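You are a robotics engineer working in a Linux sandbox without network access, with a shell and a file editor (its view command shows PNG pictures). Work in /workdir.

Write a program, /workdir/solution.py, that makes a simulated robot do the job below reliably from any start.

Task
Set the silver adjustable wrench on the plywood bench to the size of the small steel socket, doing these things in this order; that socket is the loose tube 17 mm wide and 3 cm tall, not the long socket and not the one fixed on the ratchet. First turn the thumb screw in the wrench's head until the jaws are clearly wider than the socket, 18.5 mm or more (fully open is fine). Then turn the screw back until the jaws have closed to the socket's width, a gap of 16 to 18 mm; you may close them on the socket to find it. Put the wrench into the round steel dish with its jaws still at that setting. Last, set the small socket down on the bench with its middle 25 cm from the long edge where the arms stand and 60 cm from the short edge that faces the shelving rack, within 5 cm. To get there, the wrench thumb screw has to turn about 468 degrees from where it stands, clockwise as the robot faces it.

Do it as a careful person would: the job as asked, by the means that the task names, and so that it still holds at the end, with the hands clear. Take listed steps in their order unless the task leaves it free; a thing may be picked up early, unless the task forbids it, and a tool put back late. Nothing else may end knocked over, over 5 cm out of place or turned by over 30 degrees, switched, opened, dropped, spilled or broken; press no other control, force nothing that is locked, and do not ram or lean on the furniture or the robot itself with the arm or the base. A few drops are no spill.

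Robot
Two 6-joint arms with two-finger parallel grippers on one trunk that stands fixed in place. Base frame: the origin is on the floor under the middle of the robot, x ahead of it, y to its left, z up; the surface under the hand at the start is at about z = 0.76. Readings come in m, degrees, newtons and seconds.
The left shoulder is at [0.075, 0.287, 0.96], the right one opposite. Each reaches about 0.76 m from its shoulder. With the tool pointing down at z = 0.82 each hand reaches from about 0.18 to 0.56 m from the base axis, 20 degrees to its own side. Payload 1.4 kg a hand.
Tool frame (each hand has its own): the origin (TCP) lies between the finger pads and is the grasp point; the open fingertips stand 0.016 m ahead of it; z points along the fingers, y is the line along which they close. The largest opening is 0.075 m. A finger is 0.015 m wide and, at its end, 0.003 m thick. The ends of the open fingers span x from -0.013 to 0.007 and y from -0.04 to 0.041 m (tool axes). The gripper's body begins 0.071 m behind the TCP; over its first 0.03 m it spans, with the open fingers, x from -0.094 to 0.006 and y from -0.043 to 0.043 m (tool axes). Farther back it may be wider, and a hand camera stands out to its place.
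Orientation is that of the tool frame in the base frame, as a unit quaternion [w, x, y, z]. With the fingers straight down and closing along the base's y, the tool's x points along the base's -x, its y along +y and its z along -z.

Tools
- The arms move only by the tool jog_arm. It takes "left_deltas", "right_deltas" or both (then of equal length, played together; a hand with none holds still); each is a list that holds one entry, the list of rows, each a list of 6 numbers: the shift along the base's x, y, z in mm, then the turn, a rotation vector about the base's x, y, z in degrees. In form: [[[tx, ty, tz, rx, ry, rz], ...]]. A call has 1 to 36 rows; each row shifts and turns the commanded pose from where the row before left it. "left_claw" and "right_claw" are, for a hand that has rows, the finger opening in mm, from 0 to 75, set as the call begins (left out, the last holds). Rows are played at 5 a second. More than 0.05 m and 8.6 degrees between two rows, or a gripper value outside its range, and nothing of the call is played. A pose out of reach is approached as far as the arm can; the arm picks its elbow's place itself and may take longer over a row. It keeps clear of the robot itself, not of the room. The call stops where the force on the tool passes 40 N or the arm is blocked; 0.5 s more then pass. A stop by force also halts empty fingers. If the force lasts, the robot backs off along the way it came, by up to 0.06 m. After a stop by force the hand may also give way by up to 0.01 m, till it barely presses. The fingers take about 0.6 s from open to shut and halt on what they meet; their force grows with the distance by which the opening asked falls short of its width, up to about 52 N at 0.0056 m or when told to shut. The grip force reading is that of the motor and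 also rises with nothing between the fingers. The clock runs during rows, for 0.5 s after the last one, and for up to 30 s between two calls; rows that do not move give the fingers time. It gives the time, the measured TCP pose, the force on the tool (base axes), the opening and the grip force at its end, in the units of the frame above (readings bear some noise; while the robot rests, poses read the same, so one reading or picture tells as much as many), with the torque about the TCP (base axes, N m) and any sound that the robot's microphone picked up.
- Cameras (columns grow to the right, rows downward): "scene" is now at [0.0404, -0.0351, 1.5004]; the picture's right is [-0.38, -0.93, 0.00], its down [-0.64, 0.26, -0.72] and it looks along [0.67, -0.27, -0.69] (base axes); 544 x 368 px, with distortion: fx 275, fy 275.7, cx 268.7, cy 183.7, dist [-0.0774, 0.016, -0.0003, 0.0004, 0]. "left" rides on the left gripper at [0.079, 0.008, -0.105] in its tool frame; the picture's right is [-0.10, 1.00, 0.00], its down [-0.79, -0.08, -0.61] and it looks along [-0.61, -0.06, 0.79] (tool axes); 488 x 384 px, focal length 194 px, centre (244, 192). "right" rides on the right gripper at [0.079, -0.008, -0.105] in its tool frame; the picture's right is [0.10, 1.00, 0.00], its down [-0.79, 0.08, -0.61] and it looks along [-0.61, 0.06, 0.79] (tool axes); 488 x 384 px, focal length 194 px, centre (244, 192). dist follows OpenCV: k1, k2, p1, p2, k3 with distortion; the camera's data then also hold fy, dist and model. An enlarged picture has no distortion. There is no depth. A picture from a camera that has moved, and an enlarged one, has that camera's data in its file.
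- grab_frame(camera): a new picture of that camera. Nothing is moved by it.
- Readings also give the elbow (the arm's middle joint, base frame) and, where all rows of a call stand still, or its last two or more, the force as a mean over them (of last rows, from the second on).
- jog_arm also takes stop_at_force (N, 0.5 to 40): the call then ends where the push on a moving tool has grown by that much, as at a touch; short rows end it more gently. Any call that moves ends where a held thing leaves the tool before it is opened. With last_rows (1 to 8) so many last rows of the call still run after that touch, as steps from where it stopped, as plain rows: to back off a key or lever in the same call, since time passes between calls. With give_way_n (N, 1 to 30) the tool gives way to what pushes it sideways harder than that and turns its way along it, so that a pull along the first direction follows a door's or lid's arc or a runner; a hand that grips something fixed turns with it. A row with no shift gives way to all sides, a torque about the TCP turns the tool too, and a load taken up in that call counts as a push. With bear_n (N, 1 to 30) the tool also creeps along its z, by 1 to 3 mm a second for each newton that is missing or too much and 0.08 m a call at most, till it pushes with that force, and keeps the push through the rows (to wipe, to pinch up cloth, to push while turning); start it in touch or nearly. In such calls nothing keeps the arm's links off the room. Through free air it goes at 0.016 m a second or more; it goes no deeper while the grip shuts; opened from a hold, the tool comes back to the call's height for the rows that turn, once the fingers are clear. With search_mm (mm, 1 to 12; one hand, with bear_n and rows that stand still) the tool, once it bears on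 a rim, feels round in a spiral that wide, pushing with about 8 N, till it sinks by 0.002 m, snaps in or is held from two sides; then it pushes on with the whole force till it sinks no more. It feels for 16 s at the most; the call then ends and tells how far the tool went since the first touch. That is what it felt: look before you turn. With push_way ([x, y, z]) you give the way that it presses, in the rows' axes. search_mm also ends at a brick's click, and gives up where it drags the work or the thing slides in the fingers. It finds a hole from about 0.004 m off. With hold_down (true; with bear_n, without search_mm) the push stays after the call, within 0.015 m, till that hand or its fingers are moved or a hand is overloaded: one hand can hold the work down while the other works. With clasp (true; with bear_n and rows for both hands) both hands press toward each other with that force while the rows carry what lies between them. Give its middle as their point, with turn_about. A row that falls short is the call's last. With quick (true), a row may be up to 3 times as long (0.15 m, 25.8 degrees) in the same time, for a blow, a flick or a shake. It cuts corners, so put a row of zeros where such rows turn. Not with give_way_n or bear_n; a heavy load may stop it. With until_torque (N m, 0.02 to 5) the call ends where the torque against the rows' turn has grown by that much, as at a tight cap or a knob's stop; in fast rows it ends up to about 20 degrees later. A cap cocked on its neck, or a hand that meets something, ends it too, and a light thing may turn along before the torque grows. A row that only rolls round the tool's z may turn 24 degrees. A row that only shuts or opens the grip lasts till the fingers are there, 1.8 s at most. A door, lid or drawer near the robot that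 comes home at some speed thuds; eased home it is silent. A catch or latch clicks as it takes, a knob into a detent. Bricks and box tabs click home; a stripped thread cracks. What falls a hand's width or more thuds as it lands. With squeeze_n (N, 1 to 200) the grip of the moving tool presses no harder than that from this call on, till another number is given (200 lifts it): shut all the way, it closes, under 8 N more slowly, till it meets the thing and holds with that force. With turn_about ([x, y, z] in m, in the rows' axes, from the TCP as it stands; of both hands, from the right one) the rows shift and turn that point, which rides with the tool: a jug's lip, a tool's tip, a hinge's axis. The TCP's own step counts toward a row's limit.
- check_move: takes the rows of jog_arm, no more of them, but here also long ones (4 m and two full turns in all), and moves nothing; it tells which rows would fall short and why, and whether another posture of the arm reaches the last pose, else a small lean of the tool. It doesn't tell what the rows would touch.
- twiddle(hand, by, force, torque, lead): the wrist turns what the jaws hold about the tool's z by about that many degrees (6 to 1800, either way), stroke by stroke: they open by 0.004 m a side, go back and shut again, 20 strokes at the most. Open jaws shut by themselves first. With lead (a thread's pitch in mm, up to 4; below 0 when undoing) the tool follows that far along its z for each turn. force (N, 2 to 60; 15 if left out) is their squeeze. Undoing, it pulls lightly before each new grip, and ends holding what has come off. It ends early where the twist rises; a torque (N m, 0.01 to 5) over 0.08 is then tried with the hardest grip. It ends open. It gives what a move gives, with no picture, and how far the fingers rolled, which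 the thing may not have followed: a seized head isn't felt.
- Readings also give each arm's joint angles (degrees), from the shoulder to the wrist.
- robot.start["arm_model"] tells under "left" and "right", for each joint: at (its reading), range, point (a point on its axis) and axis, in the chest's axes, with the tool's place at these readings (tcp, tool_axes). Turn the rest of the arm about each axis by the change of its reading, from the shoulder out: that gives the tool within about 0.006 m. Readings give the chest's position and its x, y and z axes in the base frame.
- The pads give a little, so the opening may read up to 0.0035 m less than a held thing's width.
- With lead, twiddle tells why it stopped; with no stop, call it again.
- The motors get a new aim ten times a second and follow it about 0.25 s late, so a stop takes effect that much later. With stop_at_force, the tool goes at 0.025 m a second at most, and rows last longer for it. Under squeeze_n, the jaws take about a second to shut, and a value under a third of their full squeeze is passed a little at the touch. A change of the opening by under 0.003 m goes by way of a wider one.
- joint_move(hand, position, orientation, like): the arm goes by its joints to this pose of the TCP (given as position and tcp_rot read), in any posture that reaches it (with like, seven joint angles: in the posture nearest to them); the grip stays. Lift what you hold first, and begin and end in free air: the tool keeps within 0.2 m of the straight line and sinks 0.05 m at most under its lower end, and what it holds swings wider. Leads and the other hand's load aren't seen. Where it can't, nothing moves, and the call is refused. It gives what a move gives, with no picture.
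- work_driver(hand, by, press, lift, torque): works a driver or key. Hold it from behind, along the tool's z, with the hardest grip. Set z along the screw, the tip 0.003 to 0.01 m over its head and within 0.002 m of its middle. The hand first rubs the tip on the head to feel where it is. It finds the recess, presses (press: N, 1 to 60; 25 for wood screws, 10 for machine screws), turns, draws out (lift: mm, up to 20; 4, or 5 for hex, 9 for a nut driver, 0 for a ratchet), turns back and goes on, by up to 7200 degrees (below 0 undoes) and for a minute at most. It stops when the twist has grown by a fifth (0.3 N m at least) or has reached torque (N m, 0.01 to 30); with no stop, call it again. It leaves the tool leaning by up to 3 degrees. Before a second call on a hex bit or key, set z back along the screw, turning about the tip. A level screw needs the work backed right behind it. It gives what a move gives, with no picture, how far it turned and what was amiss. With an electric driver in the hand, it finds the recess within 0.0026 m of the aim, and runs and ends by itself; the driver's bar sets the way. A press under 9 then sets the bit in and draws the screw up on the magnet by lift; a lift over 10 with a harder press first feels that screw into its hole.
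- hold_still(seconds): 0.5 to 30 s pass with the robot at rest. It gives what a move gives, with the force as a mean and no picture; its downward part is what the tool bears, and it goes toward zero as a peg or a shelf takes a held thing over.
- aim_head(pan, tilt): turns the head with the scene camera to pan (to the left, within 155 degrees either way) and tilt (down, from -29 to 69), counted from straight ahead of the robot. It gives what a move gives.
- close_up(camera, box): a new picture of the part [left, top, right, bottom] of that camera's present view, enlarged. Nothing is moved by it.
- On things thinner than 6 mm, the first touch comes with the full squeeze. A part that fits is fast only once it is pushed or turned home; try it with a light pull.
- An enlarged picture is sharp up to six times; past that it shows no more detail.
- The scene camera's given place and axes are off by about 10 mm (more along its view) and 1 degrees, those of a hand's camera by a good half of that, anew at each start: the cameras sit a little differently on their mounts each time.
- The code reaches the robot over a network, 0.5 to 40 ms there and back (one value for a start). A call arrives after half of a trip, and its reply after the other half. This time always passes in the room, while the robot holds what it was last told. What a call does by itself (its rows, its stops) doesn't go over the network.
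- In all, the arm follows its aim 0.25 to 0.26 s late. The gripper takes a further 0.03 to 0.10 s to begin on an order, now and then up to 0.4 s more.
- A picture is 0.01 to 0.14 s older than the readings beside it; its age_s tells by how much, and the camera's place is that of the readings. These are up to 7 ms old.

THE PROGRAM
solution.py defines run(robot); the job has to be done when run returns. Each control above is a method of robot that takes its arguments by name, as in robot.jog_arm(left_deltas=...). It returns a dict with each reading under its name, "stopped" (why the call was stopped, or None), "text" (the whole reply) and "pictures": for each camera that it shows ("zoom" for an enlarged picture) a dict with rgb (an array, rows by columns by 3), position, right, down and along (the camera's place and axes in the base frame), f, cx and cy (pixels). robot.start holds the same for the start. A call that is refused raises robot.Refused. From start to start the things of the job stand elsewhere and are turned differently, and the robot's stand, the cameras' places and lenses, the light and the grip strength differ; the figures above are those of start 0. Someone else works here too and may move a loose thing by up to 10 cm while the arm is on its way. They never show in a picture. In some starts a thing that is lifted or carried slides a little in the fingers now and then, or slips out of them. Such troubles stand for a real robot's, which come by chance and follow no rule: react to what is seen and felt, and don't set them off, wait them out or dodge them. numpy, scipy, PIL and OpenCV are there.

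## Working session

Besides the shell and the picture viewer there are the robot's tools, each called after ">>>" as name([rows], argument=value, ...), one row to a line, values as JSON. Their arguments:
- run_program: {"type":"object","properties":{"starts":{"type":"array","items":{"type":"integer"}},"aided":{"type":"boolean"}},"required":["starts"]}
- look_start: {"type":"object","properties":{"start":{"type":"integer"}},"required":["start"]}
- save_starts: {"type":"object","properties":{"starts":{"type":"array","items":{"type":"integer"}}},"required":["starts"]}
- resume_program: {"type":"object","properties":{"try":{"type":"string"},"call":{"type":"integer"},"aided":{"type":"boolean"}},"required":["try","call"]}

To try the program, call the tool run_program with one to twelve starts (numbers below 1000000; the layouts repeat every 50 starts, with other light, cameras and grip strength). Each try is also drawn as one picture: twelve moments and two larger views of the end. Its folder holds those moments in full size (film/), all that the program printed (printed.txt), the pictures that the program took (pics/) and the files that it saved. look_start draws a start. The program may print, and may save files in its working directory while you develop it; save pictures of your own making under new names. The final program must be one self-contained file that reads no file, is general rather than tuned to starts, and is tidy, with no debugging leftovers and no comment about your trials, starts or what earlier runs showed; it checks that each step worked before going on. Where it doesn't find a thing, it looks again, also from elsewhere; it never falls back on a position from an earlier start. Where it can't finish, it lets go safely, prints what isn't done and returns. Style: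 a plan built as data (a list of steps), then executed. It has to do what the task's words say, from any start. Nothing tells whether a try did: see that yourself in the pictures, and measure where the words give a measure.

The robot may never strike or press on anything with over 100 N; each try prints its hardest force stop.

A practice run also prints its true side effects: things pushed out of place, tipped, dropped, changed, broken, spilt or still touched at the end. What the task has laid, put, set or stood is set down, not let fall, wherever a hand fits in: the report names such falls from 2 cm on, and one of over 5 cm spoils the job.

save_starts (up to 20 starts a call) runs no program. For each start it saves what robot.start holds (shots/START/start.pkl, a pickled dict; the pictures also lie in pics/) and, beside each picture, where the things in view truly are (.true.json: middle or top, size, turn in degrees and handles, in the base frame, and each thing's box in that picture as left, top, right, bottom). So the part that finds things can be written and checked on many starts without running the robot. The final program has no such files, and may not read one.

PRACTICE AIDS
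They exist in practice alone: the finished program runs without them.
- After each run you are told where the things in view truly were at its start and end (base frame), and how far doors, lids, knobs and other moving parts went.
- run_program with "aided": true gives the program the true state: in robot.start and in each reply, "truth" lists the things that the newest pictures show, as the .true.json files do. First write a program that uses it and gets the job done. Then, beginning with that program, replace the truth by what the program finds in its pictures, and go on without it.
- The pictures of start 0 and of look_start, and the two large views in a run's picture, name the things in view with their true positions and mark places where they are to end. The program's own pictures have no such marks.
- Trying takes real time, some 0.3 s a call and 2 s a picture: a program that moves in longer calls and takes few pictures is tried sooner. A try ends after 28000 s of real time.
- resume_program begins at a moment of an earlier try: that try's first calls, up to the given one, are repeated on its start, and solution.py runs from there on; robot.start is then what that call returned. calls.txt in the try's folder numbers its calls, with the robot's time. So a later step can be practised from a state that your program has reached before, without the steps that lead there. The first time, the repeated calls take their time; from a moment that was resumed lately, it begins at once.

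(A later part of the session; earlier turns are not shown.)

```bash
cd /workdir; sed -n 420,800p solution.py
```

```text
        return self.reading[self.side + "_opening"]

    def joints_for(self, poses):
        """Joint angles for one or many tool poses; out of reach, the elbow comes out straight."""
        flat = poses.reshape(-1, 4, 4)
        wrist = flat[:, :3, 3] - flat[:, :3, :3] @ WRIST_TO_TCP - self.base
        swing = np.arctan2(wrist[:, 1], wrist[:, 0])
        hand = Rotation.from_matrix(flat[:, :3, :3] @ frame(pitch=-90)[:3, :3])
        dip, side, roll = (Rotation.from_rotvec(np.outer(-swing, [0, 0, 1])) * hand).as_euler("YZX").T
        out = np.hypot(wrist[:, 0], wrist[:, 1]) - SHOULDER_OUT - HAND_LINK * np.cos(dip)
        up = wrist[:, 2] + HAND_LINK * np.sin(dip)
        bend = np.arccos(np.clip((out ** 2 + up ** 2 - UPPER_ARM ** 2 - FOREARM ** 2)
                                 / (2 * UPPER_ARM * FOREARM), -1, 1))
        shoulder = np.arctan2(out, up) - np.arctan2(np.sin(bend), UPPER_ARM / FOREARM + np.cos(bend))
        elbow = bend + np.radians(ELBOW_KINK)
        joints = np.stack([swing, shoulder, elbow, dip - shoulder - elbow + np.pi / 2, side, roll], 1)
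        return np.degrees(joints).reshape(*poses.shape[:-2], 6)

    def pose_at(self, joints):
        swing, shoulder, elbow, wrist, side, roll = joints
        return (frame(self.base, swing) @ frame((SHOULDER_OUT, 0, 0), pitch=shoulder - 90)
                @ frame((UPPER_ARM, 0, 0), pitch=elbow - ELBOW_KINK)
                @ frame((FOREARM, 0, 0), pitch=wrist + ELBOW_KINK)
                @ frame((HAND_LINK, 0, 0), side, roll=roll) @ frame(pitch=90) @ frame(WRIST_TO_TCP))

    def ease(self, poses):
        """From 1, with all joints at ease, to below 0 where a pose is out of reach."""
        joints = self.joints_for(poses)
        return np.minimum((np.minimum(joints - JOINT_LOW, JOINT_HIGH - joints) / JOINT_EASE).min(-1), 1)

    def drawn_in(self, pose):
        """That pose, moved toward the shoulder as far as it takes to keep the elbow bent."""
        inward = (self.base - pose[:3, 3]) * [1, 1, 0]
        poses = np.array([frame(part * inward) @ pose for part in np.arange(0, 0.15, 0.01)])
        return poses[(self.joints_for(poses)[:, 2] > JOINT_LOW[2] + 3).argmax()]

    def play(self, poses, opening=None):
        """Aim the tool at these poses in turn."""
        self.parked = False
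        claw = {} if opening is None else {self.side + "_claw": opening / MM}
        for first in range(0, len(poses), 36):
            rows = []
            for pose in poses[first:first + 36]:
                shift = (pose[:3, 3] - self.aim[:3, 3]) / MM
                rows.append(np.r_[shift, turn_between(self.aim, pose)].tolist())
                self.aim = pose
            self.reading = self.robot.jog_arm(**{self.side + "_deltas": [rows]}, **claw)
            if self.reading["stopped"]:
                self.aim = self.pose
                raise Setback(f"the {self.side} arm stopped: {self.reading['stopped']}")

    def set_fingers(self, opening):
        self.play([self.aim] * 5, opening)

    def glide(self, *targets, step=0.015):
        """Move in straight lines, by step a row at most."""
        poses = [self.aim]
        for target in targets:
            start = poses[-1]
            shift, turn = target[:3, 3] - start[:3, 3], turn_between(start, target)
            count = int(max(np.linalg.norm(shift) / step, np.linalg.norm(turn) / 6)) + 1
            for part in np.arange(1, count + 1) / count:
                pose = frame(start[:3, 3] + part * shift)
                pose[:3, :3] = Rotation.from_rotvec(part * turn, degrees=True).as_matrix() @ start[:3, :3]
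                poses.append(pose)
        self.play(poses[1:])

    def arc(self, start, end, step):
        """A path on which the joints turn evenly, no lower than a straight one, gentle at its ends."""
        first, last = self.joints_for(start), self.joints_for(end)

        def path(count):
            poses = [start]
            for part in 0.5 - 0.5 * np.cos(np.linspace(0, np.pi, count + 1)[1:-1]):
                poses.append(self.pose_at(first + part * (last - first)))
                poses[-1][2, 3] = start[2, 3] + part * (end[2, 3] - start[2, 3])
            return poses + [end]

        coarse = path(12)
        fastest = max(max(np.linalg.norm((b - a)[:3, 3]) / step, np.linalg.norm(turn_between(a, b)) / 7)
                      for a, b in zip(coarse, coarse[1:]))
        return path(int(12 * fastest) + 2)[1:]

    def travel(self, target, opening=None):
        self.play(self.arc(self.aim, target, 0.04), opening)

    def settle(self, target, slack):
        """Shift the aim until the tool reads within slack (tool axes) of the target's place."""
        for _ in range(6):
            miss = (target[:3, 3] - self.pose[:3, 3]) @ target[:3, :3]
            if (abs(miss) < slack).all():
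                return
            behind = self.aim[:3, 3] - self.pose[:3, 3]
            if np.linalg.norm(np.minimum(behind, [1, 1, 0])) > 0.022:    # hanging below the aim is just sag
                raise Setback(f"something holds the {self.side} hand back")
            miss[abs(miss) < 0.6 * slack] = 0
            self.glide(frame(target[:3, :3] @ miss) @ self.aim)

    def reach(self, target, slack=3 * MM):
        if self.ease(target) < 0:
            raise Setback(f"the place is out of the {self.side} arm's reach")
        self.glide(target, step=0.01)
        self.settle(target, slack)

    def come_down(self, target):
        """Come to the target from above, allowing for how far the tool has been trailing."""
        aim = frame(self.lag) @ target
        if np.linalg.norm(turn_between(self.aim, aim)) < 4:
            aim[:3, :3] = self.aim[:3, :3]
        above = raised(aim, 0.02)
        self.glide(raised(self.aim, above[2, 3] - self.aim[2, 3]), above, aim, step=0.008)
        self.lag += (target[:3, 3] - self.pose[:3, 3]) / 2

    def touch_down(self):
        """Lower the hand until it, or what it holds, bears lightly on what is under it."""
        for _ in range(25):
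            before = self.pose[2, 3]
            self.glide(raised(self.aim, -4 * MM))
            height = self.pose[2, 3]
            if before - height < 1.2 * MM and height - self.aim[2, 3] > 9 * MM:
                return
        raise Setback("nothing was felt under the hand")

    def park(self):
        """Rise clear of the things and go aside, out of the scene camera's view."""
        if not self.parked:
            self.glide(self.drawn_in(raised(self.aim, max(0, BENCH_Z + 0.105 - self.aim[2, 3]))))
            side = np.sign(self.base[1])
            self.travel(frame((0.17, 0.47 * side, 1.0), 55 * side, 180))
            self.parked = True

    def view(self, points):
        """An enlarged picture that holds these points, and the tool's pose when it was taken."""
        self.resting_view.camera = self.pose @ self.mount
        box = self.resting_view.box_around(points)
        view = View(self.robot.close_up(camera=self.side, box=box)["pictures"]["zoom"])
        tool = view.camera @ np.linalg.inv(self.stated_mount)
        view.camera = tool @ self.mount
        return view, tool

    def sight_fingers(self):
        """Correct the camera's place by where it sees the fingers; tells whether it saw them."""
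        edges = transform(self.pose, finger_outline(self.opening)[:, 0])
        offset = locate_fingers(*self.view(np.r_[edges + 0.012, edges - 0.012]), self.opening)
        if offset is not None:
            self.mount = np.linalg.inv(offset) @ self.mount
        return offset is not None


# ---------------------------------------------------------------- choosing holds and places

LOOK_HEIGHT = 0.07
Obstacle = namedtuple("Obstacle", "centre radius top")
# One carry by one arm to the pose end. Take is the hold, spun round a round thing to meet the hand.
Leg = namedtuple("Leg", "arm take hold end")


def tip_down(along, yaw, pitch, lean=0):
    """A tool pose whose fingertips stand with their lowest corner on the floor of the frame."""
    corner = 7 * MM * abs(np.sin(np.radians(pitch))) + OPEN / 3 * abs(np.sin(np.radians(lean)))
    return (frame((along, 0, corner), yaw, roll=lean) @ frame(pitch=180 - pitch)
            @ np.linalg.inv(FINGERTIP))


# Tool poses in the thing's frame, each with a cost for how awkward it is.
HOLDS = {
    "wrench": [(HANDLE @ tip_down(along, yaw, pitch, lean),
                (along - 0.032) / 0.015 + (pitch / 20) ** 2 + abs(lean) / 3)
               for along in (0.032, 0.046, 0.060, 0.076) for yaw in (0, 180)
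               for pitch in (-10, 0, 10, 20, 29, 36) for lean in (-10, 0, 10)],
    "socket": [(tip_down(0.012 * np.sin(np.radians(pitch)) - 3 * MM, 0, pitch), (pitch / 20) ** 2)
               for pitch in (0, 10, 20, 28, 35)],
}
HOLDS["fallen socket"] = HOLDS["socket"]
GRIP_WIDTH = {"wrench": 14.5 * MM, "socket": 2 * SOCKET_RADIUS, "fallen socket": 2 * SOCKET_RADIUS}
# Turns that leave a thing the same.
SPINS = {name: np.array([frame(yaw=yaw) for yaw in range(0, 360, step)])
         for name, step in (("wrench", 360), ("socket", 15), ("fallen socket", 180))}
# The shut fingertip on the screw's crest, its y along the stroke that closes the jaws.
ON_SCREW = SCREW_CREST @ frame(pitch=183) @ np.linalg.inv(FINGERTIP)
# The wrench is longer than the dish is wide: its head goes to the floor, its tail over the rim.
IN_DISH = frame((-0.050, 0, DISH_FLOOR), pitch=-16) @ frame((0.036, 0, 0)) @ np.linalg.inv(HANDLE)


def in_dish(poses):
    return poses[..., 2, 3] > BENCH_Z + DISH_FLOOR


def obstacles(things, *left_out):
    """Upright cylinders round the things."""
    found = []
    for name, pose in things.items():
        if name in left_out:
            continue
        if name == "wrench":
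            spine = transform(pose @ HANDLE, [(along, 0, 0.011) for along in np.arange(-0.015, 0.11, 0.03)])
            found += [Obstacle(point[:2], 0.02, point[2]) for point in spine]
        else:
            rim = SHAPES[name].outline[0]
            found.append(Obstacle(pose[:2, 3], np.hypot(*rim[:2]), BENCH_Z + rim[2]))
    return found


def room(poses, points, around):
    """For each pose, the least distance from these points of it to the obstacles."""
    points = transform(poses, points)
    least = np.ones(points.shape[:-2])
    for centre, radius, top in around:
        aside = np.hypot(points[..., 0] - centre[0], points[..., 1] - centre[1]) - radius
        least = np.minimum(least, np.maximum(aside, points[..., 2] - top).min(-1))
    return least


def footprint(name):
    return pieces(SHAPES[name].outline, 0.01)[:, 0] * [1, 1, 0]


def shortage(have, least, plenty):
    """A cost: nothing where there is plenty, infinite under the least that will do."""
    return np.where(have < least, np.inf, 4 * np.clip((plenty - have) / (plenty - least), 0, 1) ** 2)


def strain(arm, tools, around):
    """The cost of bringing the open hand down to each of these poses."""
    ease = np.min([arm.ease(poses) for poses in (tools, raised(tools, 0.04), backed(tools, LOOK_HEIGHT))], 0)
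    pitch = np.degrees(np.arcsin(np.clip(-tools[..., 2, 0], -1, 1)))
    cost = shortage(ease, 0, 1) + shortage(np.minimum(38 - pitch, pitch + 27), 0, 15) / 2
    possible = np.isfinite(cost)
    cost[possible] += shortage(room(tools[possible], hand_points(OPEN), around), 0.006, 0.035)
    return cost


def crowding(name, poses, things, bench):
    """The cost of laying a thing on the bench at each of these poses."""
    from_edge = transform(np.linalg.inv(bench) @ poses, footprint(name))[..., 0].min(-1)
    return (shortage(room(poses, footprint(name), obstacles(things, name)), 0.025, 0.07)
            + shortage(from_edge, 0.03, 0.07))


def first_leg(name, goals, goal_costs, things, bench, arms, failed, held=None):
    """The best way to take a thing to one of the goals, or to a place from which that is possible.

    Takes like those of the failed legs cost more. With held, a leg whose hold has been taken
    already, only the place is chosen anew.
    """
    holds, hold_costs = (np.array(column) for column in zip(*HOLDS[name]))
    takes = SPINS[name][:, None] @ holds
    take_costs = hold_costs + sum(3 * (abs(takes - leg.take).max((-1, -2)) < 0.25) for leg in failed)
    relays = np.array([frame((x, y, BENCH_Z), yaw) for x in np.arange(0.30, 0.52, 0.05)
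                       for y in np.arange(-0.15, 0.16, 0.06)
                       for yaw in (range(0, 360, 30) if SHAPES[name].turns else [0])])
    relay_costs = crowding(name, relays, things, bench)
    ends = np.r_[goals, relays[np.isfinite(relay_costs)]]
    end_costs = np.r_[goal_costs, relay_costs[np.isfinite(relay_costs)]]
    around = obstacles(things, name)

    def put_costs(arm):
        """By end, spin and hold."""
        tools = ends[:, None, None] @ SPINS[name][:, None] @ holds
        return np.where(in_dish(ends)[:, None, None], strain(arm, tools, obstacles(things, name, "dish")),
                        strain(arm, tools, around))

    puts = [put_costs(arm) for arm in arms]
    onward = np.full(len(ends), 100.0)
    for put in (put.min(1) for put in puts):
        finish = (put[:len(goals)] + goal_costs[:, None]).min(0) + hold_costs
        onward = np.minimum(onward, 6 + (put + finish).min(1))
    onward[:len(goals)] = 0
    best, leg = np.inf if held else 100.0, None
    for arm, put in zip(arms, puts):
        if held:
            take = np.where((holds == held.hold).all((1, 2)) & (arm is held.arm), 0, np.inf)[None]
        else:
            take = strain(arm, things[name] @ takes, around) + take_costs
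        total = put + take.min(0) + (end_costs + onward)[:, None, None]
        end, spin, hold = np.unravel_index(total.argmin(), total.shape)
        if total.min() < best:
            best = total.min()
            leg = Leg(arm, takes[take[:, hold].argmin(), hold], holds[hold], ends[end] @ SPINS[name][spin])
    if leg is None:
        raise Setback(f"neither arm has a way to move the {name}")
    return leg


def work_places(arm):
    """Poses of the wrench in which a stroke over the screw needs only the arm's swing."""
    inward = -np.sign(arm.base[1])
    return np.array([frame((*arm.base[:2], BENCH_Z), inward * swing) @ frame((out, 0, 0))
                     for swing in range(-10, 66, 5) for out in (0.37, 0.40, 0.43, 0.46)])


def suits_stroking(arm, wrench, around):
    """Whether the wrench lies about as in a work place of this arm, with room round it."""
    outward = transform(np.linalg.inv(level(wrench)), arm.base)[:2] * -1
    return (0.33 < np.linalg.norm(outward) < 0.485 and abs(bearing(outward)) < 17
            and room(wrench, footprint("wrench"), around) > 0.022
            and room(wrench @ ON_SCREW, hand_points(SHUT), around) > 0.015)


# ---------------------------------------------------------------- the job

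HEAD_POSES = ((0, 58), (-14, 54), (14, 62))
SPOTS = [(x, y) for x in (0.36, 0.47, 0.60) for y in (-0.45, -0.26, -0.07, 0.12, 0.31)]
HOVER = 4.5 * MM            # the fingertip waits this far above the screw's crest
PRESS = 7.5 * MM            # and is then aimed this far below it
OPENING, CLOSING = -1, 1    # the way along the wrench's y in which a stroke goes
STROKE_START = {OPENING: 0.0, CLOSING: 0.3 * MM}
STROKE_END = {OPENING: 4.0 * MM, CLOSING: 5.0 * MM}


def over_crest(tool, wrench):
    """Where the fingertip is, seen from the crest of the thumb screw."""
    return (np.linalg.inv(wrench @ SCREW_CREST) @ tool @ FINGERTIP)[:3, 3]


class Job:
    def __init__(self, robot):
        self.robot = robot
        self.arms = [Arm(robot, "left"), Arm(robot, "right")]
        self.scene = self.bench = None
        self.scene_error = np.eye(4)
        self.things = {}            # poses by name, as last seen
        self.socket = "socket"      # which of SOCKETS it is at present
        self.failed_legs = []
        self.wrench_taken = self.wrench_stowed = False
        self.setting = None         # the arm that is at the screw, and the wrench's pose for it

    # ------------------------------------------------------------ looking

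    def calibrate(self):
        """Find where each hand camera sits, from its picture of the fingers."""
        for arm in self.arms:
            for shift in ((0, 0, 0), (0.05, 0.05, -0.05), (0.03, -0.1, 0), (-0.05, 0.05, 0.03)):
                arm.glide(frame(shift) @ arm.aim)
                arm.set_fingers(0.06)
                if arm.sight_fingers():
                    break
            else:
                raise Setback(f"the {arm.side} camera does not show its fingers")

    def find_bench(self, head_poses=HEAD_POSES):
        """Find the bench's edges. Its top is level and of known height, which trues the camera."""
        self.park()
        for pan, tilt in head_poses:
            self.robot.aim_head(pan=pan, tilt=tilt)
            self.scene = View(self.robot.grab_frame(camera="scene")["pictures"]["scene"])
            bench = locate_bench(self.scene)
            if bench is not None:
                about_camera = frame(self.scene.camera[:3, 3])
                upright = frame()
                upright[:3, :3] = level(bench)[:3, :3] @ bench[:3, :3].T
                upright = about_camera @ upright @ np.linalg.inv(about_camera)
                self.scene_error = raised(upright, BENCH_Z - (upright @ bench)[2, 3])
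                self.bench = self.scene_error @ bench
                return
        raise Setback("the bench's edges were not found")

    def survey(self):
        """Find the things with the scene camera, turning the head if some stay hidden."""
        self.park()
        for turn in range(len(HEAD_POSES)):
            if turn:
                self.find_bench(HEAD_POSES[turn:])
            missing = self.scan()
            if not missing:
                return
        raise Setback(f"the {missing} was not found")

    def scan(self):
        """Find the things in the scene camera's present view; tells what is missing."""
        views = {}
        if not self.find("dish", views):
            return "dish"
        dish = self.things["dish"]
        self.wrench_stowed = self.wrench_taken and detail_in_dish(self.enlarge(dish, 0.1), dish) > 0.01
        if not self.wrench_stowed and not self.find("wrench", views, "dish"):
            return "wrench"
        return None if any(self.find(name, views, "dish", "wrench") for name in SOCKETS) else "socket"

    def find(self, name, views, *others):
        """Look where a thing last was, then all over the bench's front, leaving the others out."""
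```

```bash
cd /workdir; sed -n 800,1160p solution.py
```

```text
        """Look where a thing last was, then all over the bench's front, leaving the others out."""
        last = self.things[name][:2, 3] if name in self.things else np.mean(SPOTS, 0)
        for spot in sorted(SPOTS, key=lambda spot: np.linalg.norm(spot - last) - 0.1 * (spot in views)):
            near = frame((*spot, BENCH_Z))
            if spot not in views:
                views[spot] = self.enlarge(near, 0.21)
            view = views[spot]
            for other in others:
                view.hide(transform(self.things[other], SHAPES[other].outline), 6 * MM)
            seen = locate(view, name, near, 0.28, height_doubt=1 * MM, proof=STRICT)
            if seen and name == "socket":
                fallen = locate(view, "fallen socket", seen.pose, 0.03, height_doubt=1 * MM)
                if fallen and fallen.share > seen.share:
                    name, seen = "fallen socket", fallen
            if seen:
                self.note(name, seen.pose)
                return True
        return False

    def enlarge(self, near, radius):
        """A close-up by the scene camera, without the floor and the things at the bench's back."""
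        box = self.scene.box_around(transform(near, circle(radius, 0)))
        view = View(self.robot.close_up(camera="scene", box=box)["pictures"]["zoom"], self.scene_error)
        view.hide_beyond(self.bench, 0.54)
        return view

    def note(self, name, pose):
        """Remember where on the bench a thing is."""
        pose = frame((*pose[:2, 3], BENCH_Z), bearing(pose[:3, 0]))
        if name == "dish" and self.wrench_stowed:
            self.things["wrench"] = frame(pose[:3, 3] - self.things[name][:3, 3]) @ self.things["wrench"]
        if name in SOCKETS:
            self.things.pop(self.socket, None)
            self.socket = name
        self.things[name] = pose

    def hand_view(self, arm, points):
        """A close-up by the hand camera that holds these points, without the hand and the floor."""
        view, tool = arm.view(points)
        view.hide_hand(tool, arm.opening)
        view.hide_beyond(self.bench, BENCH_DEPTH)
        return view

    def glance(self, arm, name, near, reach, **options):
        """Find a thing near where it is expected, with the hand camera; None if it isn't there."""
        view = self.hand_view(arm, transform(near, widened(SHAPES[name].outline, reach + 5 * MM)))
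        return locate(view, name, near, reach, 15, **options)

    def look(self, arm, name, near, reach):
        """The thing's pose; if a glance doesn't show it, look wider and from farther back."""
        heights = np.array([0, -6, 8, 16] if name == "wrench" else [0]) * MM    # an outstretched arm sags
        for margin, step_back in ((reach, 0), (reach + 0.025, 0), (reach + 0.025, 0.025)):
            if step_back:
                arm.glide(backed(arm.aim, step_back))
            seen = self.glance(arm, name, near, margin, heights=heights)
            if seen:
                return seen.pose
        raise Setback(f"the {name} is not where it was")

    def approach(self, arm, name, hold, opening):
        """Come near a thing in two stages, finding it anew at each; gives its pose."""
        pose = self.things[name]
        self.park(but=arm)
        arm.travel(backed(pose @ hold, LOOK_HEIGHT), opening)
        seen = self.look(arm, name, pose, 0.03)
        self.agree_with_hand(frame((*(seen[:2, 3] - pose[:2, 3]), 0)))
        arm.reach(backed(seen @ hold, 0.028 if name == "wrench" else 0.04))
        return self.look(arm, name, seen, 0.012)

    def agree_with_hand(self, shift):
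        """Shift all that the scene camera has seen to where the hand camera finds it."""
        self.scene_error, self.bench = shift @ self.scene_error, shift @ self.bench
        self.things = {name: shift @ pose for name, pose in self.things.items()}

    def look_round(self, arm, name, hold):
        """See what stands near the loaded hand; gives the names of the things seen."""
        under = frame((*arm.pose[:2, 3], BENCH_Z))
        view = self.hand_view(arm, transform(under, circle(0.15, 0.03)))
        load = WRENCH_BODY[WRENCH_BODY[:, 1] > 0.02] if name == "wrench" else SHAPES[name].outline
        view.hide(transform(arm.pose @ np.linalg.inv(hold), load), 6 * MM)
        names = []
        for other, proof in (("dish", FAIR), (self.socket, STRICT)):
            seen = other != name and locate(view, other, under, 0.16, proof=proof)
            if seen:
                self.note(other, seen.pose)
                names.append(other)
        return names

    # ------------------------------------------------------------ moving things

    def park(self, but=None):
        for arm in self.arms:
            if arm is not but:
                arm.park()

    def straddle(self, arm, name, hold):
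        """Stand the open fingers on the bench, one on each side of the thing.

        A standing socket would shoot out of a grip that is off its middle, so that is checked.
        """
        tool = self.approach(arm, name, hold, OPEN) @ hold
        for _ in range(4):
            arm.reach(raised(tool, 0.015))
            arm.glide(raised(arm.aim, -8 * MM))
            arm.touch_down()
            if name != "socket":
                return tool
            between = level(arm.pose @ np.linalg.inv(hold))
            seen = self.glance(arm, name, between, 0.025, height_doubt=3 * MM, proof=LENIENT)
            if not seen or apart(seen.pose, between) < 6 * MM:
                return tool
            tool = frame((*(seen.pose - between)[:2, 3], arm.pose[2, 3] - tool[2, 3])) @ tool
            arm.glide(raised(arm.aim, 0.03))
        raise Setback(f"the fingers do not get round the {name}")

    def pick(self, name, leg):
        """Grip a thing. Closing lifts leaning fingers off the bench, so they close in two stages."""
        arm = leg.arm
        tool = self.straddle(arm, name, leg.take)
        arm.load = name, leg._replace(end=tool @ np.linalg.inv(leg.hold))
        arm.set_fingers(GRIP_WIDTH[name] + 4 * MM)
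        arm.touch_down()
        arm.set_fingers(SHUT)
        arm.sag = max(0, arm.pose[2, 3] - BENCH_Z - leg.hold[2, 3])
        self.check_grip(arm, name)

    def check_grip(self, arm, name):
        if abs(arm.opening - GRIP_WIDTH[name]) > 4.5 * MM:
            raise Setback(f"the {name} is not in the fingers")

    def carry(self, name, leg):
        """Take the load over the leg's end, as low as the things on the way allow."""
        arm, end = leg.arm, leg.end @ leg.hold
        points = np.r_[hand_points(OPEN), transform(np.linalg.inv(leg.hold), footprint(name))]
        start = raised(arm.aim, BENCH_Z + leg.hold[2, 3] - arm.aim[2, 3])
        for height in np.arange(0.025, 0.08, 0.01):
            path = arm.arc(raised(start, height), raised(end, height), 0.025)
            if room(np.array(path), points, obstacles(self.things, name)).min() > 0.026:
                break
        lifted = arm.drawn_in(raised(start, height + arm.sag))
        arm.glide(lifted, step=0.01)
        arm.settle(lifted, 6 * MM)
        arm.play(arm.arc(arm.aim, arm.drawn_in(raised(end, height + arm.sag)), 0.025))
        self.check_grip(arm, name)

    def set_down(self, name, leg):
        arm = leg.arm
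        arm.reach(raised(leg.end @ leg.hold, 0.016 + arm.sag))
        arm.touch_down()
        self.check_grip(arm, name)
        self.release(arm)
        self.things[name] = leg.end

    def release(self, arm):
        arm.set_fingers(OPEN)
        arm.load = None
        arm.glide(raised(arm.aim, 0.05), step=0.01)

    def move(self, name, goals):
        """Take a thing to one of goals(), or as far as one hand can."""
        def choose(held=None):
            return first_leg(name, *goals(), self.things, self.bench, self.arms, self.failed_legs, held)

        leg = choose()
        self.failed_legs.append(leg)
        self.pick(name, leg)
        for _ in range(4):
            leg = choose(leg)
            self.carry(name, leg)
            before = dict(self.things)
            in_sight = self.look_round(leg.arm, name, leg.hold)
            if all(apart(before[other], self.things[other]) < 0.02 for other in in_sight):
                break
        if in_dish(leg.end):
            if "dish" not in in_sight:
                raise Setback("the dish is not where it was")
            leg = leg._replace(end=frame(self.things["dish"][:3, 3] - before["dish"][:3, 3]) @ leg.end)
        self.set_down(name, leg)
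        self.failed_legs.clear()

    def let_go(self):
        """Set whatever a hand still holds down where it came from, and take both hands away."""
        self.setting = None
        for arm in self.arms:
            if arm.load and arm.opening > 0.004:
                name, back = arm.load
                if apart(arm.pose, back.end @ back.hold) > 0.02:
                    self.carry(name, back)
                arm.touch_down()
                self.release(arm)
            arm.load = None
        self.park()

    # ------------------------------------------------------------ the thumb screw

    def lay_out_wrench(self):
        """Lay the wrench where an arm can stroke its screw; gives that arm."""
        def goals():
            places = [work_places(arm) for arm in self.arms]
            costs = [crowding("wrench", poses, self.things, self.bench) + extra
                     + strain(arm, poses @ ON_SCREW, obstacles(self.things, "wrench"))
                     for arm, poses, extra in zip(self.arms, places, (3, 0))]
            return np.concatenate(places), np.concatenate(costs)

        for _ in range(4):
            self.survey()
            for arm in self.arms[::-1]:
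                if suits_stroking(arm, self.things["wrench"], obstacles(self.things, "wrench")):
                    return arm
            self.move("wrench", goals)
        raise Setback("the wrench could not be laid out for turning")

    def inspect(self, arm, wrench):
        """The wrench's pose and gap, seen from just above the screw."""
        head = np.r_[WRENCH_BODY[WRENCH_BODY[:, 1] < 0.03], transform(HANDLE, [(0.04, 0, 0.008)])]
        for margin in (0.008, 0.02):
            view = self.hand_view(arm, transform(wrench, widened(head, margin)))
            seen = locate(view, "wrench", wrench, margin, 12)
            if seen and seen.gap is not None:
                return seen
        raise Setback("the wrench's jaws are not in sight")

    def feel_for_screw(self):
        """Touch the screw once: the camera judges distance less well than the fingertip does."""
        arm = self.lay_out_wrench()
        wrench = self.approach(arm, "wrench", ON_SCREW, SHUT)
        arm.reach(raised(wrench @ ON_SCREW, 0.012), np.array([3, 1, 4]) * MM)
        arm.touch_down()
        wrench = self.inspect(arm, wrench).pose
        sight = FINGERTIP[:3, 3] - arm.mount[:3, 3]
        shift = -sight / sight[2] * over_crest(arm.pose, wrench)[2]
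        if np.linalg.norm(shift) > 0.012:
            raise Setback("the fingertip did not come down on the screw")
        arm.mount = frame(shift) @ arm.mount
        return arm, frame(arm.pose[:3, :3] @ shift) @ wrench

    def hover(self, arm, wrench):
        """Bring the fingertip just over the screw; gives the wrench as it is seen from there."""
        for _ in range(8):
            arm.come_down(raised(wrench @ ON_SCREW, HOVER))
            seen = self.inspect(arm, wrench)
            wrench = seen.pose
            if (abs(over_crest(arm.pose, wrench) - [0, 0, HOVER]) < np.array([4, 4, 2.7]) * MM).all():
                return seen
        raise Setback("the fingertip does not get over the screw")

    def set_jaws(self, least, most):
        """Roll the screw with the fingertip until the gap lies between least and most."""
        arm, wrench = self.setting or self.feel_for_screw()
        for _ in range(30):
            wrench, gap, _ = self.hover(arm, wrench)
            self.setting = arm, wrench
            if least <= gap <= most:
                self.note("wrench", wrench)
                return
            if room(wrench, footprint("wrench"), obstacles(self.things, "wrench")) < 0.012:
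                raise Setback("the wrench has slid close to another thing")
            self.stroke(arm, wrench, CLOSING if gap > most else OPENING)
        raise Setback("the screw does not follow the fingertip")

    def stroke(self, arm, wrench, way):
        """Set the fingertip lightly on the screw's crest and push it on until it rolls off."""
        def progress():
            return way * over_crest(arm.pose, wrench)[1]

        def push(distance):
            arm.glide(frame(way * distance * wrench[:3, 1]) @ arm.aim, step=2 * MM)

        for _ in range(5):
            if abs(STROKE_START[way] - progress()) < 0.45 * MM:
                break
            push(STROKE_START[way] - progress())
        arm.glide(raised(arm.aim, -over_crest(arm.pose, wrench)[2] - PRESS), step=0.006)
        start, pushed = progress(), 0
        for distance in np.array([8, 3, 3, 3]) * MM:
            if not -2 * MM < progress() < STROKE_END[way]:
                break
            push(distance)
            pushed += distance
        push(progress() - start - pushed)

    # ------------------------------------------------------------ putting away

    def stow_wrench(self):
        """Move the wrench until the scene camera shows it in the dish."""
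        def goals():
            poses = np.array([self.things["dish"] @ frame(yaw=yaw) @ IN_DISH for yaw in range(0, 360, 10)])
            tails = transform(poses @ HANDLE, [(WRENCH_TAIL, 0, 0)])[:, 0, :2]
            from_socket = np.linalg.norm(tails - self.things[self.socket][:2, 3], axis=1)
            return poses, shortage(from_socket, 0.03, 0.13)

        self.setting = None
        for _ in range(4):
            self.survey()
            if self.wrench_stowed:
                return
            self.wrench_taken = True
            self.move("wrench", goals)
        raise Setback("the wrench did not get to the dish")

    def place_socket(self, from_long_edge, from_short_edge):
        """Move the socket until the scene camera shows it that far from the bench's edges."""
        def spot():
            return self.bench @ frame((from_long_edge, -from_short_edge, 0))

        def goals():
            yaws = range(0, 180, 15) if SHAPES[self.socket].turns else [0]
            return np.array([spot() @ frame(yaw=yaw) for yaw in yaws]), np.zeros(len(yaws))

        for _ in range(5):
            self.survey()
            if apart(self.things[self.socket], spot()) < 0.025:
                return
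            self.move(self.socket, goals)
        raise Setback("the socket did not get to its place")


# ---------------------------------------------------------------- the plan

Step = namedtuple("Step", "words action arguments")
PLAN = [
    Step("calibrate the hand cameras", Job.calibrate, ()),
    Step("find the bench", Job.find_bench, ()),
    Step("open the jaws", Job.set_jaws, (0.0197, 0.0225)),
    Step("close the jaws to the socket's width", Job.set_jaws, (0.01655, 0.0172)),
    Step("put the wrench into the dish", Job.stow_wrench, ()),
    Step("set the socket down at its place", Job.place_socket, (0.25, 0.60)),
    Step("take the hands away", Job.park, ()),
]
LET_GO = Step("let go", Job.let_go, ())
ATTEMPTS = 8


def attempt(step, job):
    """Tells whether the step went through."""
    try:
        step.action(job, *step.arguments)
        return True
    except (Setback, job.robot.Refused) as trouble:
        print(f"Setback while trying to {step.words}: {trouble}")
        return False


def carry_out(step, job):
    """Try a step until it goes through, letting go after each setback; tells whether it did."""
    for _ in range(ATTEMPTS):
        if attempt(step, job):
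            return True
        for _ in range(ATTEMPTS):
            if attempt(LET_GO, job):
                break
    return False


def run(robot):
    job = Job(robot)
    for index, step in enumerate(PLAN):
        if not carry_out(step, job):
            print("Not done: " + "; ".join(left.words for left in PLAN[index:]))
            return
    print("Done.")
```

>>> run_program(starts=[500,501,502,503,504,521,522,535,505,507,515,531])

```text
start 500: the program ran to its end; ended at 376 s after 339 calls; force stops 0; side effects: none; picture: runs/027_start500/film.png
truly, at the start (base frame, m): adjustable wrench middle [0.545, 0.012, 0.765], turned -82.0 degrees; steel parts dish middle [0.634, -0.208, 0.781], turned 155.0 degrees; small 7/16 inch socket middle [0.479, -0.196, 0.774], turned -81.0 degrees; plywood bench top top [0.55, 0.01, 0.76], turned -90.0 degrees
truly, at the end (base frame, m): adjustable wrench middle [0.664, -0.201, 0.795], turned -160.0 degrees; steel parts dish middle [0.634, -0.208, 0.781], turned 155.0 degrees; small 7/16 inch socket middle [0.562, 0.164, 0.774], turned -142.0 degrees; plywood bench top top [0.55, 0.01, 0.76], turned -90.0 degrees
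truly, parts that move: wrench thumb screw turns from 0 (shut) to 2276 (open) degrees: 1657.1 at the start, 1657 to 2075.9 on the way, 1816.6 at the end; wrench sliding jaw slides from 0 (shut) to 22 (open) mm: 15.7 at the start, 15.6 to 19.6 on the way, 17.2 at the end; hose connector release collar slides from 0 (shut) to 4 (open) mm: -0 at the start, -0 to -0 on the way, -0 at the end; red supply valve lever turns from 0 (shut) to 90 (open) degrees: 0 at the start, 0 to 0 on the way, 0 at the end; blue bleed cock turns from 0 (shut) to 90 (open) degrees: 0 at the start, 0 to 0 on the way, 0 at the end
Done.

start 501: the program ran to its end; ended at 340 s after 306 calls; force stops 0; side effects: none; picture: runs/027_start501/film.png
truly, at the start (base frame, m): adjustable wrench middle [0.425, 0.044, 0.765], turned -17.0 degrees; steel parts dish middle [0.593, -0.192, 0.781], turned 61.0 degrees; small 7/16 inch socket middle [0.546, -0.075, 0.774], turned 24.0 degrees; plywood bench top top [0.559, 0.078, 0.76], turned -45.0 degrees
truly, at the end (base frame, m): adjustable wrench middle [0.614, -0.184, 0.794], turned -160.0 degrees; steel parts dish middle [0.593, -0.192, 0.781], turned 61.0 degrees; small 7/16 inch socket middle [0.463, 0.197, 0.774], turned 113.0 degrees; plywood bench top top [0.559, 0.078, 0.76], turned -45.0 degrees; short 5/8 inch socket middle [0.484, 0.636, 0.802], turned -45.0 degrees; deep 9/16 inch socket middle [0.53, 0.603, 0.792], turned -33.0 degrees; ratchet wrench middle [0.49, 0.705, 0.771], turned 85.0 degrees
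truly, parts that move: wrench sliding jaw slides from 0 (shut) to 22 (open) mm: 15.7 at the start, 15.6 to 19.9 on the way, 17 at the end; wrench thumb screw turns from 0 (shut) to 2276 (open) degrees: 1657.1 at the start, 1657 to 2110.9 on the way, 1803.3 at the end; pipe repair clamp sprung half turns from 0 (shut) to 60 (open) degrees: 16.4 at the start, 16.4 to 16.4 on the way, 16.4 at the end
Done.

start 502: the program ran to its end; ended at 295 s after 258 calls; force stops 0; side effects: none; picture: runs/027_start502/film.png
truly, at the start (base frame, m): adjustable wrench middle [0.428, 0.102, 0.765], turned -67.0 degrees; steel parts dish middle [0.556, -0.135, 0.781], turned -144.0 degrees; small 7/16 inch socket middle [0.372, -0.047, 0.774], turned 48.0 degrees; plywood bench top top [0.55, 0.06, 0.76], turned -90.0 degrees; wrench sliding jaw middle [0.461, 0.054, 0.766], slid to 0.0157 (shut 0.0, open 0.022)
truly, at the end (base frame, m): adjustable wrench middle [0.58, -0.131, 0.794], turned -163.0 degrees; steel parts dish middle [0.556, -0.135, 0.781], turned -144.0 degrees; small 7/16 inch socket middle [0.56, 0.231, 0.774], turned 50.0 degrees; plywood bench top top [0.55, 0.06, 0.76], turned -90.0 degrees
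truly, parts that move: wrench sliding jaw slides from 0 (shut) to 22 (open) mm: 15.7 at the start, 15.6 to 19.9 on the way, 17 at the end; wrench thumb screw turns from 0 (shut) to 2276 (open) degrees: 1657.1 at the start, 1657 to 2102.4 on the way, 1804.6 at the end; hose connector release collar slides from 0 (shut) to 4 (open) mm: -0 at the start, -0 to -0 on the way, -0 at the end; red supply valve lever turns from 0 (shut) to 90 (open) degrees: 0 at the start, 0 to 0 on the way, 0 at the end; pipe repair clamp sprung half turns from 0 (shut) to 60 (open) degrees: 16.4 at the start, 16.4 to 16.4 on the way, 16.4 at the end
Done.

start 503: the program ran to its end; ended at 408 s after 347 calls; force stops 0; side effects: none; picture: runs/027_start503/film.png
truly, at the start (base frame, m): adjustable wrench middle [0.517, 0.086, 0.765], turned -134.0 degrees; steel parts dish middle [0.624, -0.176, 0.781], turned 150.0 degrees; small 7/16 inch socket middle [0.482, -0.144, 0.774], turned -88.0 degrees; plywood bench top top [0.55, 0.06, 0.76], turned -90.0 degrees; wrench sliding jaw middle [0.485, 0.037, 0.766], slid to 0.0157 (shut 0.0, open 0.022)
truly, at the end (base frame, m): adjustable wrench middle [0.652, -0.174, 0.795], turned -164.0 degrees; steel parts dish middle [0.624, -0.176, 0.781], turned 150.0 degrees; small 7/16 inch socket middle [0.567, 0.205, 0.774], turned -152.0 degrees; plywood bench top top [0.55, 0.06, 0.76], turned -90.0 degrees
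truly, parts that move: wrench sliding jaw slides from 0 (shut) to 22 (open) mm: 15.7 at the start, 15.6 to 20.1 on the way, 16.9 at the end; wrench thumb screw turns from 0 (shut) to 2276 (open) degrees: 1657.1 at the start, 1657.1 to 2132.8 on the way, 1791.5 at the end; hose connector release collar slides from 0 (shut) to 4 (open) mm: -0 at the start, -0 to -0 on the way, -0 at the end; red supply valve lever turns from 0 (shut) to 90 (open) degrees: 0 at the start, 0 to 0 on the way, 0 at the end; blue bleed cock turns from 0 (shut) to 90 (open) degrees: 0 at the start, 0 to 0 on the way, 0 at the end
Setback while trying to set the socket down at its place: the place is out of the left arm's reach
Done.

start 504: the program ran to its end; ended at 129 s after 59 calls; force stops 0; side effects: none; picture: runs/027_start504/film.png
truly, at the start (base frame, m): adjustable wrench middle [0.426, 0.029, 0.765], turned -92.0 degrees; steel parts dish middle [0.48, -0.184, 0.781], turned 29.0 degrees; small 7/16 inch socket middle [0.37, 0.01, 0.774], turned -84.0 degrees; plywood bench top top [0.45, 0.06, 0.76], turned -90.0 degrees; wrench sliding jaw middle [0.435, -0.028, 0.766], slid to 0.0157 (shut 0.0, open 0.022)
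truly, at the end (base frame, m): wrench thumb screw middle [0.425, -0.01, 0.765], turned to 1657.1 degrees (shut 0.0, open 2276.0); adjustable wrench middle [0.426, 0.029, 0.765], turned -92.0 degrees; steel parts dish middle [0.48, -0.184, 0.781], turned 29.0 degrees; small 7/16 inch socket middle [0.37, 0.01, 0.774], turned -84.0 degrees; plywood bench top top [0.45, 0.06, 0.76], turned -90.0 degrees
truly, parts that move: wrench sliding jaw slides from 0 (shut) to 22 (open) mm: 15.7 at the start, 15.7 to 15.7 on the way, 15.7 at the end; wrench thumb screw turns from 0 (shut) to 2276 (open) degrees: 1657.1 at the start, 1657.1 to 1657.1 on the way, 1657.1 at the end; hose connector release collar slides from 0 (shut) to 4 (open) mm: -0 at the start, -0 to -0 on the way, -0 at the end
Setback while trying to open the jaws: the place is out of the right arm's reach
Setback while trying to open the jaws: the place is out of the right arm's reach
Setback while trying to open the jaws: the place is out of the right arm's reach
Setback while trying to open the jaws: the place is out of the right arm's reach
Setback while trying to open the jaws: the place is out of the right arm's reach
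Setback while trying to open the jaws: the place is out of the right arm's reach
Setback while trying to open the jaws: the place is out of the right arm's reach
Setback while trying to open the jaws: the place is out of the right arm's reach
Not done: open the jaws; close the jaws to the socket's width; put the wrench into the dish; set the socket down at its place; take the hands away

start 521: the program ran to its end; ended at 347 s after 315 calls; force stops 0; side effects: none; picture: runs/027_start521/film.png
truly, at the start (base frame, m): adjustable wrench middle [0.568, 0.062, 0.765], turned -63.0 degrees; steel parts dish middle [0.385, -0.089, 0.781], turned 71.0 degrees; small 7/16 inch socket middle [0.395, 0.075, 0.774], turned -66.0 degrees; plywood bench top top [0.55, 0.06, 0.76], turned -90.0 degrees
truly, at the end (base frame, m): adjustable wrench middle [0.399, -0.106, 0.794], turned 136.0 degrees; steel parts dish middle [0.385, -0.089, 0.781], turned 71.0 degrees; small 7/16 inch socket middle [0.57, 0.22, 0.774], turned -67.0 degrees; plywood bench top top [0.55, 0.06, 0.76], turned -90.0 degrees
truly, parts that move: wrench thumb screw turns from 0 (shut) to 2276 (open) degrees: 1657.1 at the start, 1657 to 2110.6 on the way, 1776 at the end; wrench sliding jaw slides from 0 (shut) to 22 (open) mm: 15.7 at the start, 15.6 to 19.9 on the way, 16.8 at the end; hose connector release collar slides from 0 (shut) to 4 (open) mm: -0 at the start, -0 to -0 on the way, -0 at the end
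Done.

start 522: the program ran to its end; ended at 358 s after 318 calls; force stops 0; side effects: none; picture: runs/027_start522/film.png
truly, at the start (base frame, m): adjustable wrench middle [0.455, 0.079, 0.765], turned -45.0 degrees; steel parts dish middle [0.458, -0.186, 0.781], turned -73.0 degrees; small 7/16 inch socket middle [0.334, -0.119, 0.774], turned 74.0 degrees; plywood bench top top [0.5, 0.06, 0.76], turned -90.0 degrees; wrench sliding jaw middle [0.504, 0.047, 0.766], slid to 0.0157 (shut 0.0, open 0.022)
truly, at the end (base frame, m): adjustable wrench middle [0.478, -0.188, 0.794], turned 175.0 degrees; steel parts dish middle [0.458, -0.186, 0.781], turned -73.0 degrees; small 7/16 inch socket middle [0.508, 0.214, 0.774], turned 164.0 degrees; plywood bench top top [0.5, 0.06, 0.76], turned -90.0 degrees
truly, parts that move: wrench sliding jaw slides from 0 (shut) to 22 (open) mm: 15.7 at the start, 15.6 to 19.8 on the way, 16.9 at the end; wrench thumb screw turns from 0 (shut) to 2276 (open) degrees: 1657.1 at the start, 1657 to 2099.5 on the way, 1792.9 at the end; hose connector release collar slides from 0 (shut) to 4 (open) mm: -0 at the start, -0 to -0 on the way, -0 at the end; ratchet square drive turns from 0 (shut) to 360 (open) degrees: -0 at the start, -0 to -0 on the way, -0 at the end
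Setback while trying to set the socket down at its place: the socket is not where it was
Done.

start 535: the program ran to its end; ended at 338 s after 293 calls; force stops 0; side effects: none; picture: runs/027_start535/film.png
truly, at the start (base frame, m): wrench thumb screw middle [0.373, 0.066, 0.765], turned to 1657.1 degrees (shut 0.0, open 2276.0); adjustable wrench middle [0.412, 0.073, 0.765], turned -173.0 degrees; steel parts dish middle [0.447, -0.204, 0.781], turned -60.0 degrees; small 7/16 inch socket middle [0.368, -0.019, 0.774], turned -93.0 degrees; plywood bench top top [0.55, 0.06, 0.76], turned -90.0 degrees; wrench sliding jaw middle [0.357, 0.054, 0.766], slid to 0.0157 (shut 0.0, open 0.022)
truly, at the end (base frame, m): wrench thumb screw middle [0.433, -0.208, 0.785], turned to 1788.6 degrees (shut 0.0, open 2276.0); adjustable wrench middle [0.471, -0.206, 0.794], turned -178.0 degrees; steel parts dish middle [0.447, -0.204, 0.781], turned -60.0 degrees; small 7/16 inch socket middle [0.571, 0.209, 0.774], turned -94.0 degrees; plywood bench top top [0.55, 0.06, 0.76], turned -90.0 degrees; wrench sliding jaw middle [0.416, -0.221, 0.781], slid to 0.0169 (shut 0.0, open 0.022)
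truly, parts that move: wrench thumb screw turns from 0 (shut) to 2276 (open) degrees: 1657.1 at the start, 1657 to 2156.1 on the way, 1788.6 at the end; wrench sliding jaw slides from 0 (shut) to 22 (open) mm: 15.7 at the start, 15.6 to 20.4 on the way, 16.9 at the end; pipe repair clamp sprung half turns from 0 (shut) to 60 (open) degrees: 16.4 at the start, 16.4 to 16.4 on the way, 16.4 at the end; ratchet square drive turns from 0 (shut) to 360 (open) degrees: -0 at the start, -0 to -0 on the way, -0 at the end
Done.

start 505: the program ran to its end; ended at 416 s after 382 calls; force stops 0; side effects: none; picture: runs/027_start505/film.png
truly, at the start (base frame, m): adjustable wrench middle [0.622, 0.029, 0.765], turned -72.0 degrees; steel parts dish middle [0.451, -0.19, 0.781], turned -45.0 degrees; small 7/16 inch socket middle [0.51, -0.021, 0.774], turned -61.0 degrees; plywood bench top top [0.55, 0.06, 0.76], turned -90.0 degrees
truly, at the end (base frame, m): adjustable wrench middle [0.472, -0.187, 0.794], turned 180.0 degrees; steel parts dish middle [0.451, -0.19, 0.781], turned -45.0 degrees; small 7/16 inch socket middle [0.579, 0.202, 0.774], turned -2.0 degrees; plywood bench top top [0.55, 0.06, 0.76], turned -90.0 degrees; wrench sliding jaw middle [0.417, -0.2, 0.781], slid to 0.0173 (shut 0.0, open 0.022)
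truly, parts that move: wrench thumb screw turns from 0 (shut) to 2276 (open) degrees: 1657.1 at the start, 1655.9 to 2170.9 on the way, 1829 at the end; wrench sliding jaw slides from 0 (shut) to 22 (open) mm: 15.7 at the start, 15.6 to 20.5 on the way, 17.3 at the end; hose connector release collar slides from 0 (shut) to 4 (open) mm: -0 at the start, -0 to -0 on the way, -0 at the end; ratchet square drive turns from 0 (shut) to 360 (open) degrees: -0 at the start, -0 to -0 on the way, -0 at the end; pipe repair clamp sprung half turns from 0 (shut) to 60 (open) degrees: 16.4 at the start, 16.4 to 16.4 on the way, 16.4 at the end
Setback while trying to set the socket down at its place: the place is out of the left arm's reach
Done.

start 507: the program ran to its end; ended at 325 s after 284 calls; force stops 0; side effects: none; picture: runs/027_start507/film.png
truly, at the start (base frame, m): adjustable wrench middle [0.475, 0.031, 0.765], turned -98.0 degrees; steel parts dish middle [0.438, -0.16, 0.781], turned -157.0 degrees; small 7/16 inch socket middle [0.312, -0.021, 0.774], turned -128.0 degrees; plywood bench top top [0.5, 0.06, 0.76], turned -90.0 degrees; wrench sliding jaw middle [0.479, -0.027, 0.766], slid to 0.0157 (shut 0.0, open 0.022)
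truly, at the end (base frame, m): adjustable wrench middle [0.454, -0.163, 0.793], turned 178.0 degrees; steel parts dish middle [0.438, -0.16, 0.781], turned -157.0 degrees; small 7/16 inch socket middle [0.508, 0.221, 0.774], turned -83.0 degrees; plywood bench top top [0.5, 0.06, 0.76], turned -90.0 degrees; wrench sliding jaw middle [0.399, -0.175, 0.781], slid to 0.0173 (shut 0.0, open 0.022)
truly, parts that move: wrench sliding jaw slides from 0 (shut) to 22 (open) mm: 15.7 at the start, 15.6 to 20.1 on the way, 17.3 at the end; wrench thumb screw turns from 0 (shut) to 2276 (open) degrees: 1657.1 at the start, 1657.1 to 2130.1 on the way, 1828.7 at the end
Done.

start 515: the program ran to its end; ended at 302 s after 272 calls; force stops 0; side effects: none; picture: runs/027_start515/film.png
truly, at the start (base frame, m): adjustable wrench middle [0.367, -0.034, 0.765], turned -65.0 degrees; steel parts dish middle [0.444, -0.256, 0.781], turned -55.0 degrees; small 7/16 inch socket middle [0.553, -0.105, 0.774], turned -147.0 degrees; plywood bench top top [0.5, 0.01, 0.76], turned -90.0 degrees; wrench sliding jaw middle [0.402, -0.081, 0.766], slid to 0.0157 (shut 0.0, open 0.022)
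truly, at the end (base frame, m): wrench thumb screw middle [0.423, -0.261, 0.785], turned to 1834.7 degrees (shut 0.0, open 2276.0); adjustable wrench middle [0.461, -0.26, 0.793], turned -180.0 degrees; steel parts dish middle [0.444, -0.256, 0.781], turned -55.0 degrees; small 7/16 inch socket middle [0.521, 0.171, 0.774], turned -106.0 degrees; plywood bench top top [0.5, 0.01, 0.76], turned -90.0 degrees; wrench sliding jaw middle [0.406, -0.274, 0.781], slid to 0.0173 (shut 0.0, open 0.022)
truly, parts that move: wrench sliding jaw slides from 0 (shut) to 22 (open) mm: 15.7 at the start, 15.6 to 20.5 on the way, 17.3 at the end; wrench thumb screw turns from 0 (shut) to 2276 (open) degrees: 1657.1 at the start, 1656.5 to 2167 on the way, 1834.7 at the end; hose connector release collar slides from 0 (shut) to 4 (open) mm: -0 at the start, -0 to -0 on the way, -0 at the end; red supply valve lever turns from 0 (shut) to 90 (open) degrees: 0 at the start, 0 to 0 on the way, 0 at the end; pipe repair clamp sprung half turns from 0 (shut) to 60 (open) degrees: 16.4 at the start, 16.4 to 16.4 on the way, 16.4 at the end
Done.

start 531: the program ran to its end; ended at 316 s after 280 calls; force stops 0; side effects: none; picture: runs/027_start531/film.png
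truly, at the start (base frame, m): adjustable wrench middle [0.532, -0.008, 0.765], turned -107.0 degrees; steel parts dish middle [0.553, -0.234, 0.781], turned -147.0 degrees; small 7/16 inch socket middle [0.305, -0.099, 0.774], turned -86.0 degrees; plywood bench top top [0.5, 0.01, 0.76], turned -90.0 degrees; wrench sliding jaw middle [0.527, -0.066, 0.766], slid to 0.0157 (shut 0.0, open 0.022)
truly, at the end (base frame, m): adjustable wrench middle [0.578, -0.238, 0.794], turned 179.0 degrees; steel parts dish middle [0.553, -0.234, 0.781], turned -147.0 degrees; small 7/16 inch socket middle [0.518, 0.181, 0.774], turned -55.0 degrees; plywood bench top top [0.5, 0.01, 0.76], turned -90.0 degrees
truly, parts that move: wrench sliding jaw slides from 0 (shut) to 22 (open) mm: 15.7 at the start, 15.6 to 20.2 on the way, 16.8 at the end; wrench thumb screw turns from 0 (shut) to 2276 (open) degrees: 1657.1 at the start, 1657 to 2134.1 on the way, 1779.9 at the end; hose connector release collar slides from 0 (shut) to 4 (open) mm: -0 at the start, -0 to -0 on the way, -0 at the end; red supply valve lever turns from 0 (shut) to 90 (open) degrees: 0 at the start, 0 to 0 on the way, 0 at the end; blue bleed cock turns from 0 (shut) to 90 (open) degrees: 0 at the start, 0 to 0 on the way, 0 at the end; pipe repair clamp sprung half turns from 0 (shut) to 60 (open) degrees: 16.4 at the start, 16.4 to 16.4 on the way, 16.4 at the end
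Done.
```

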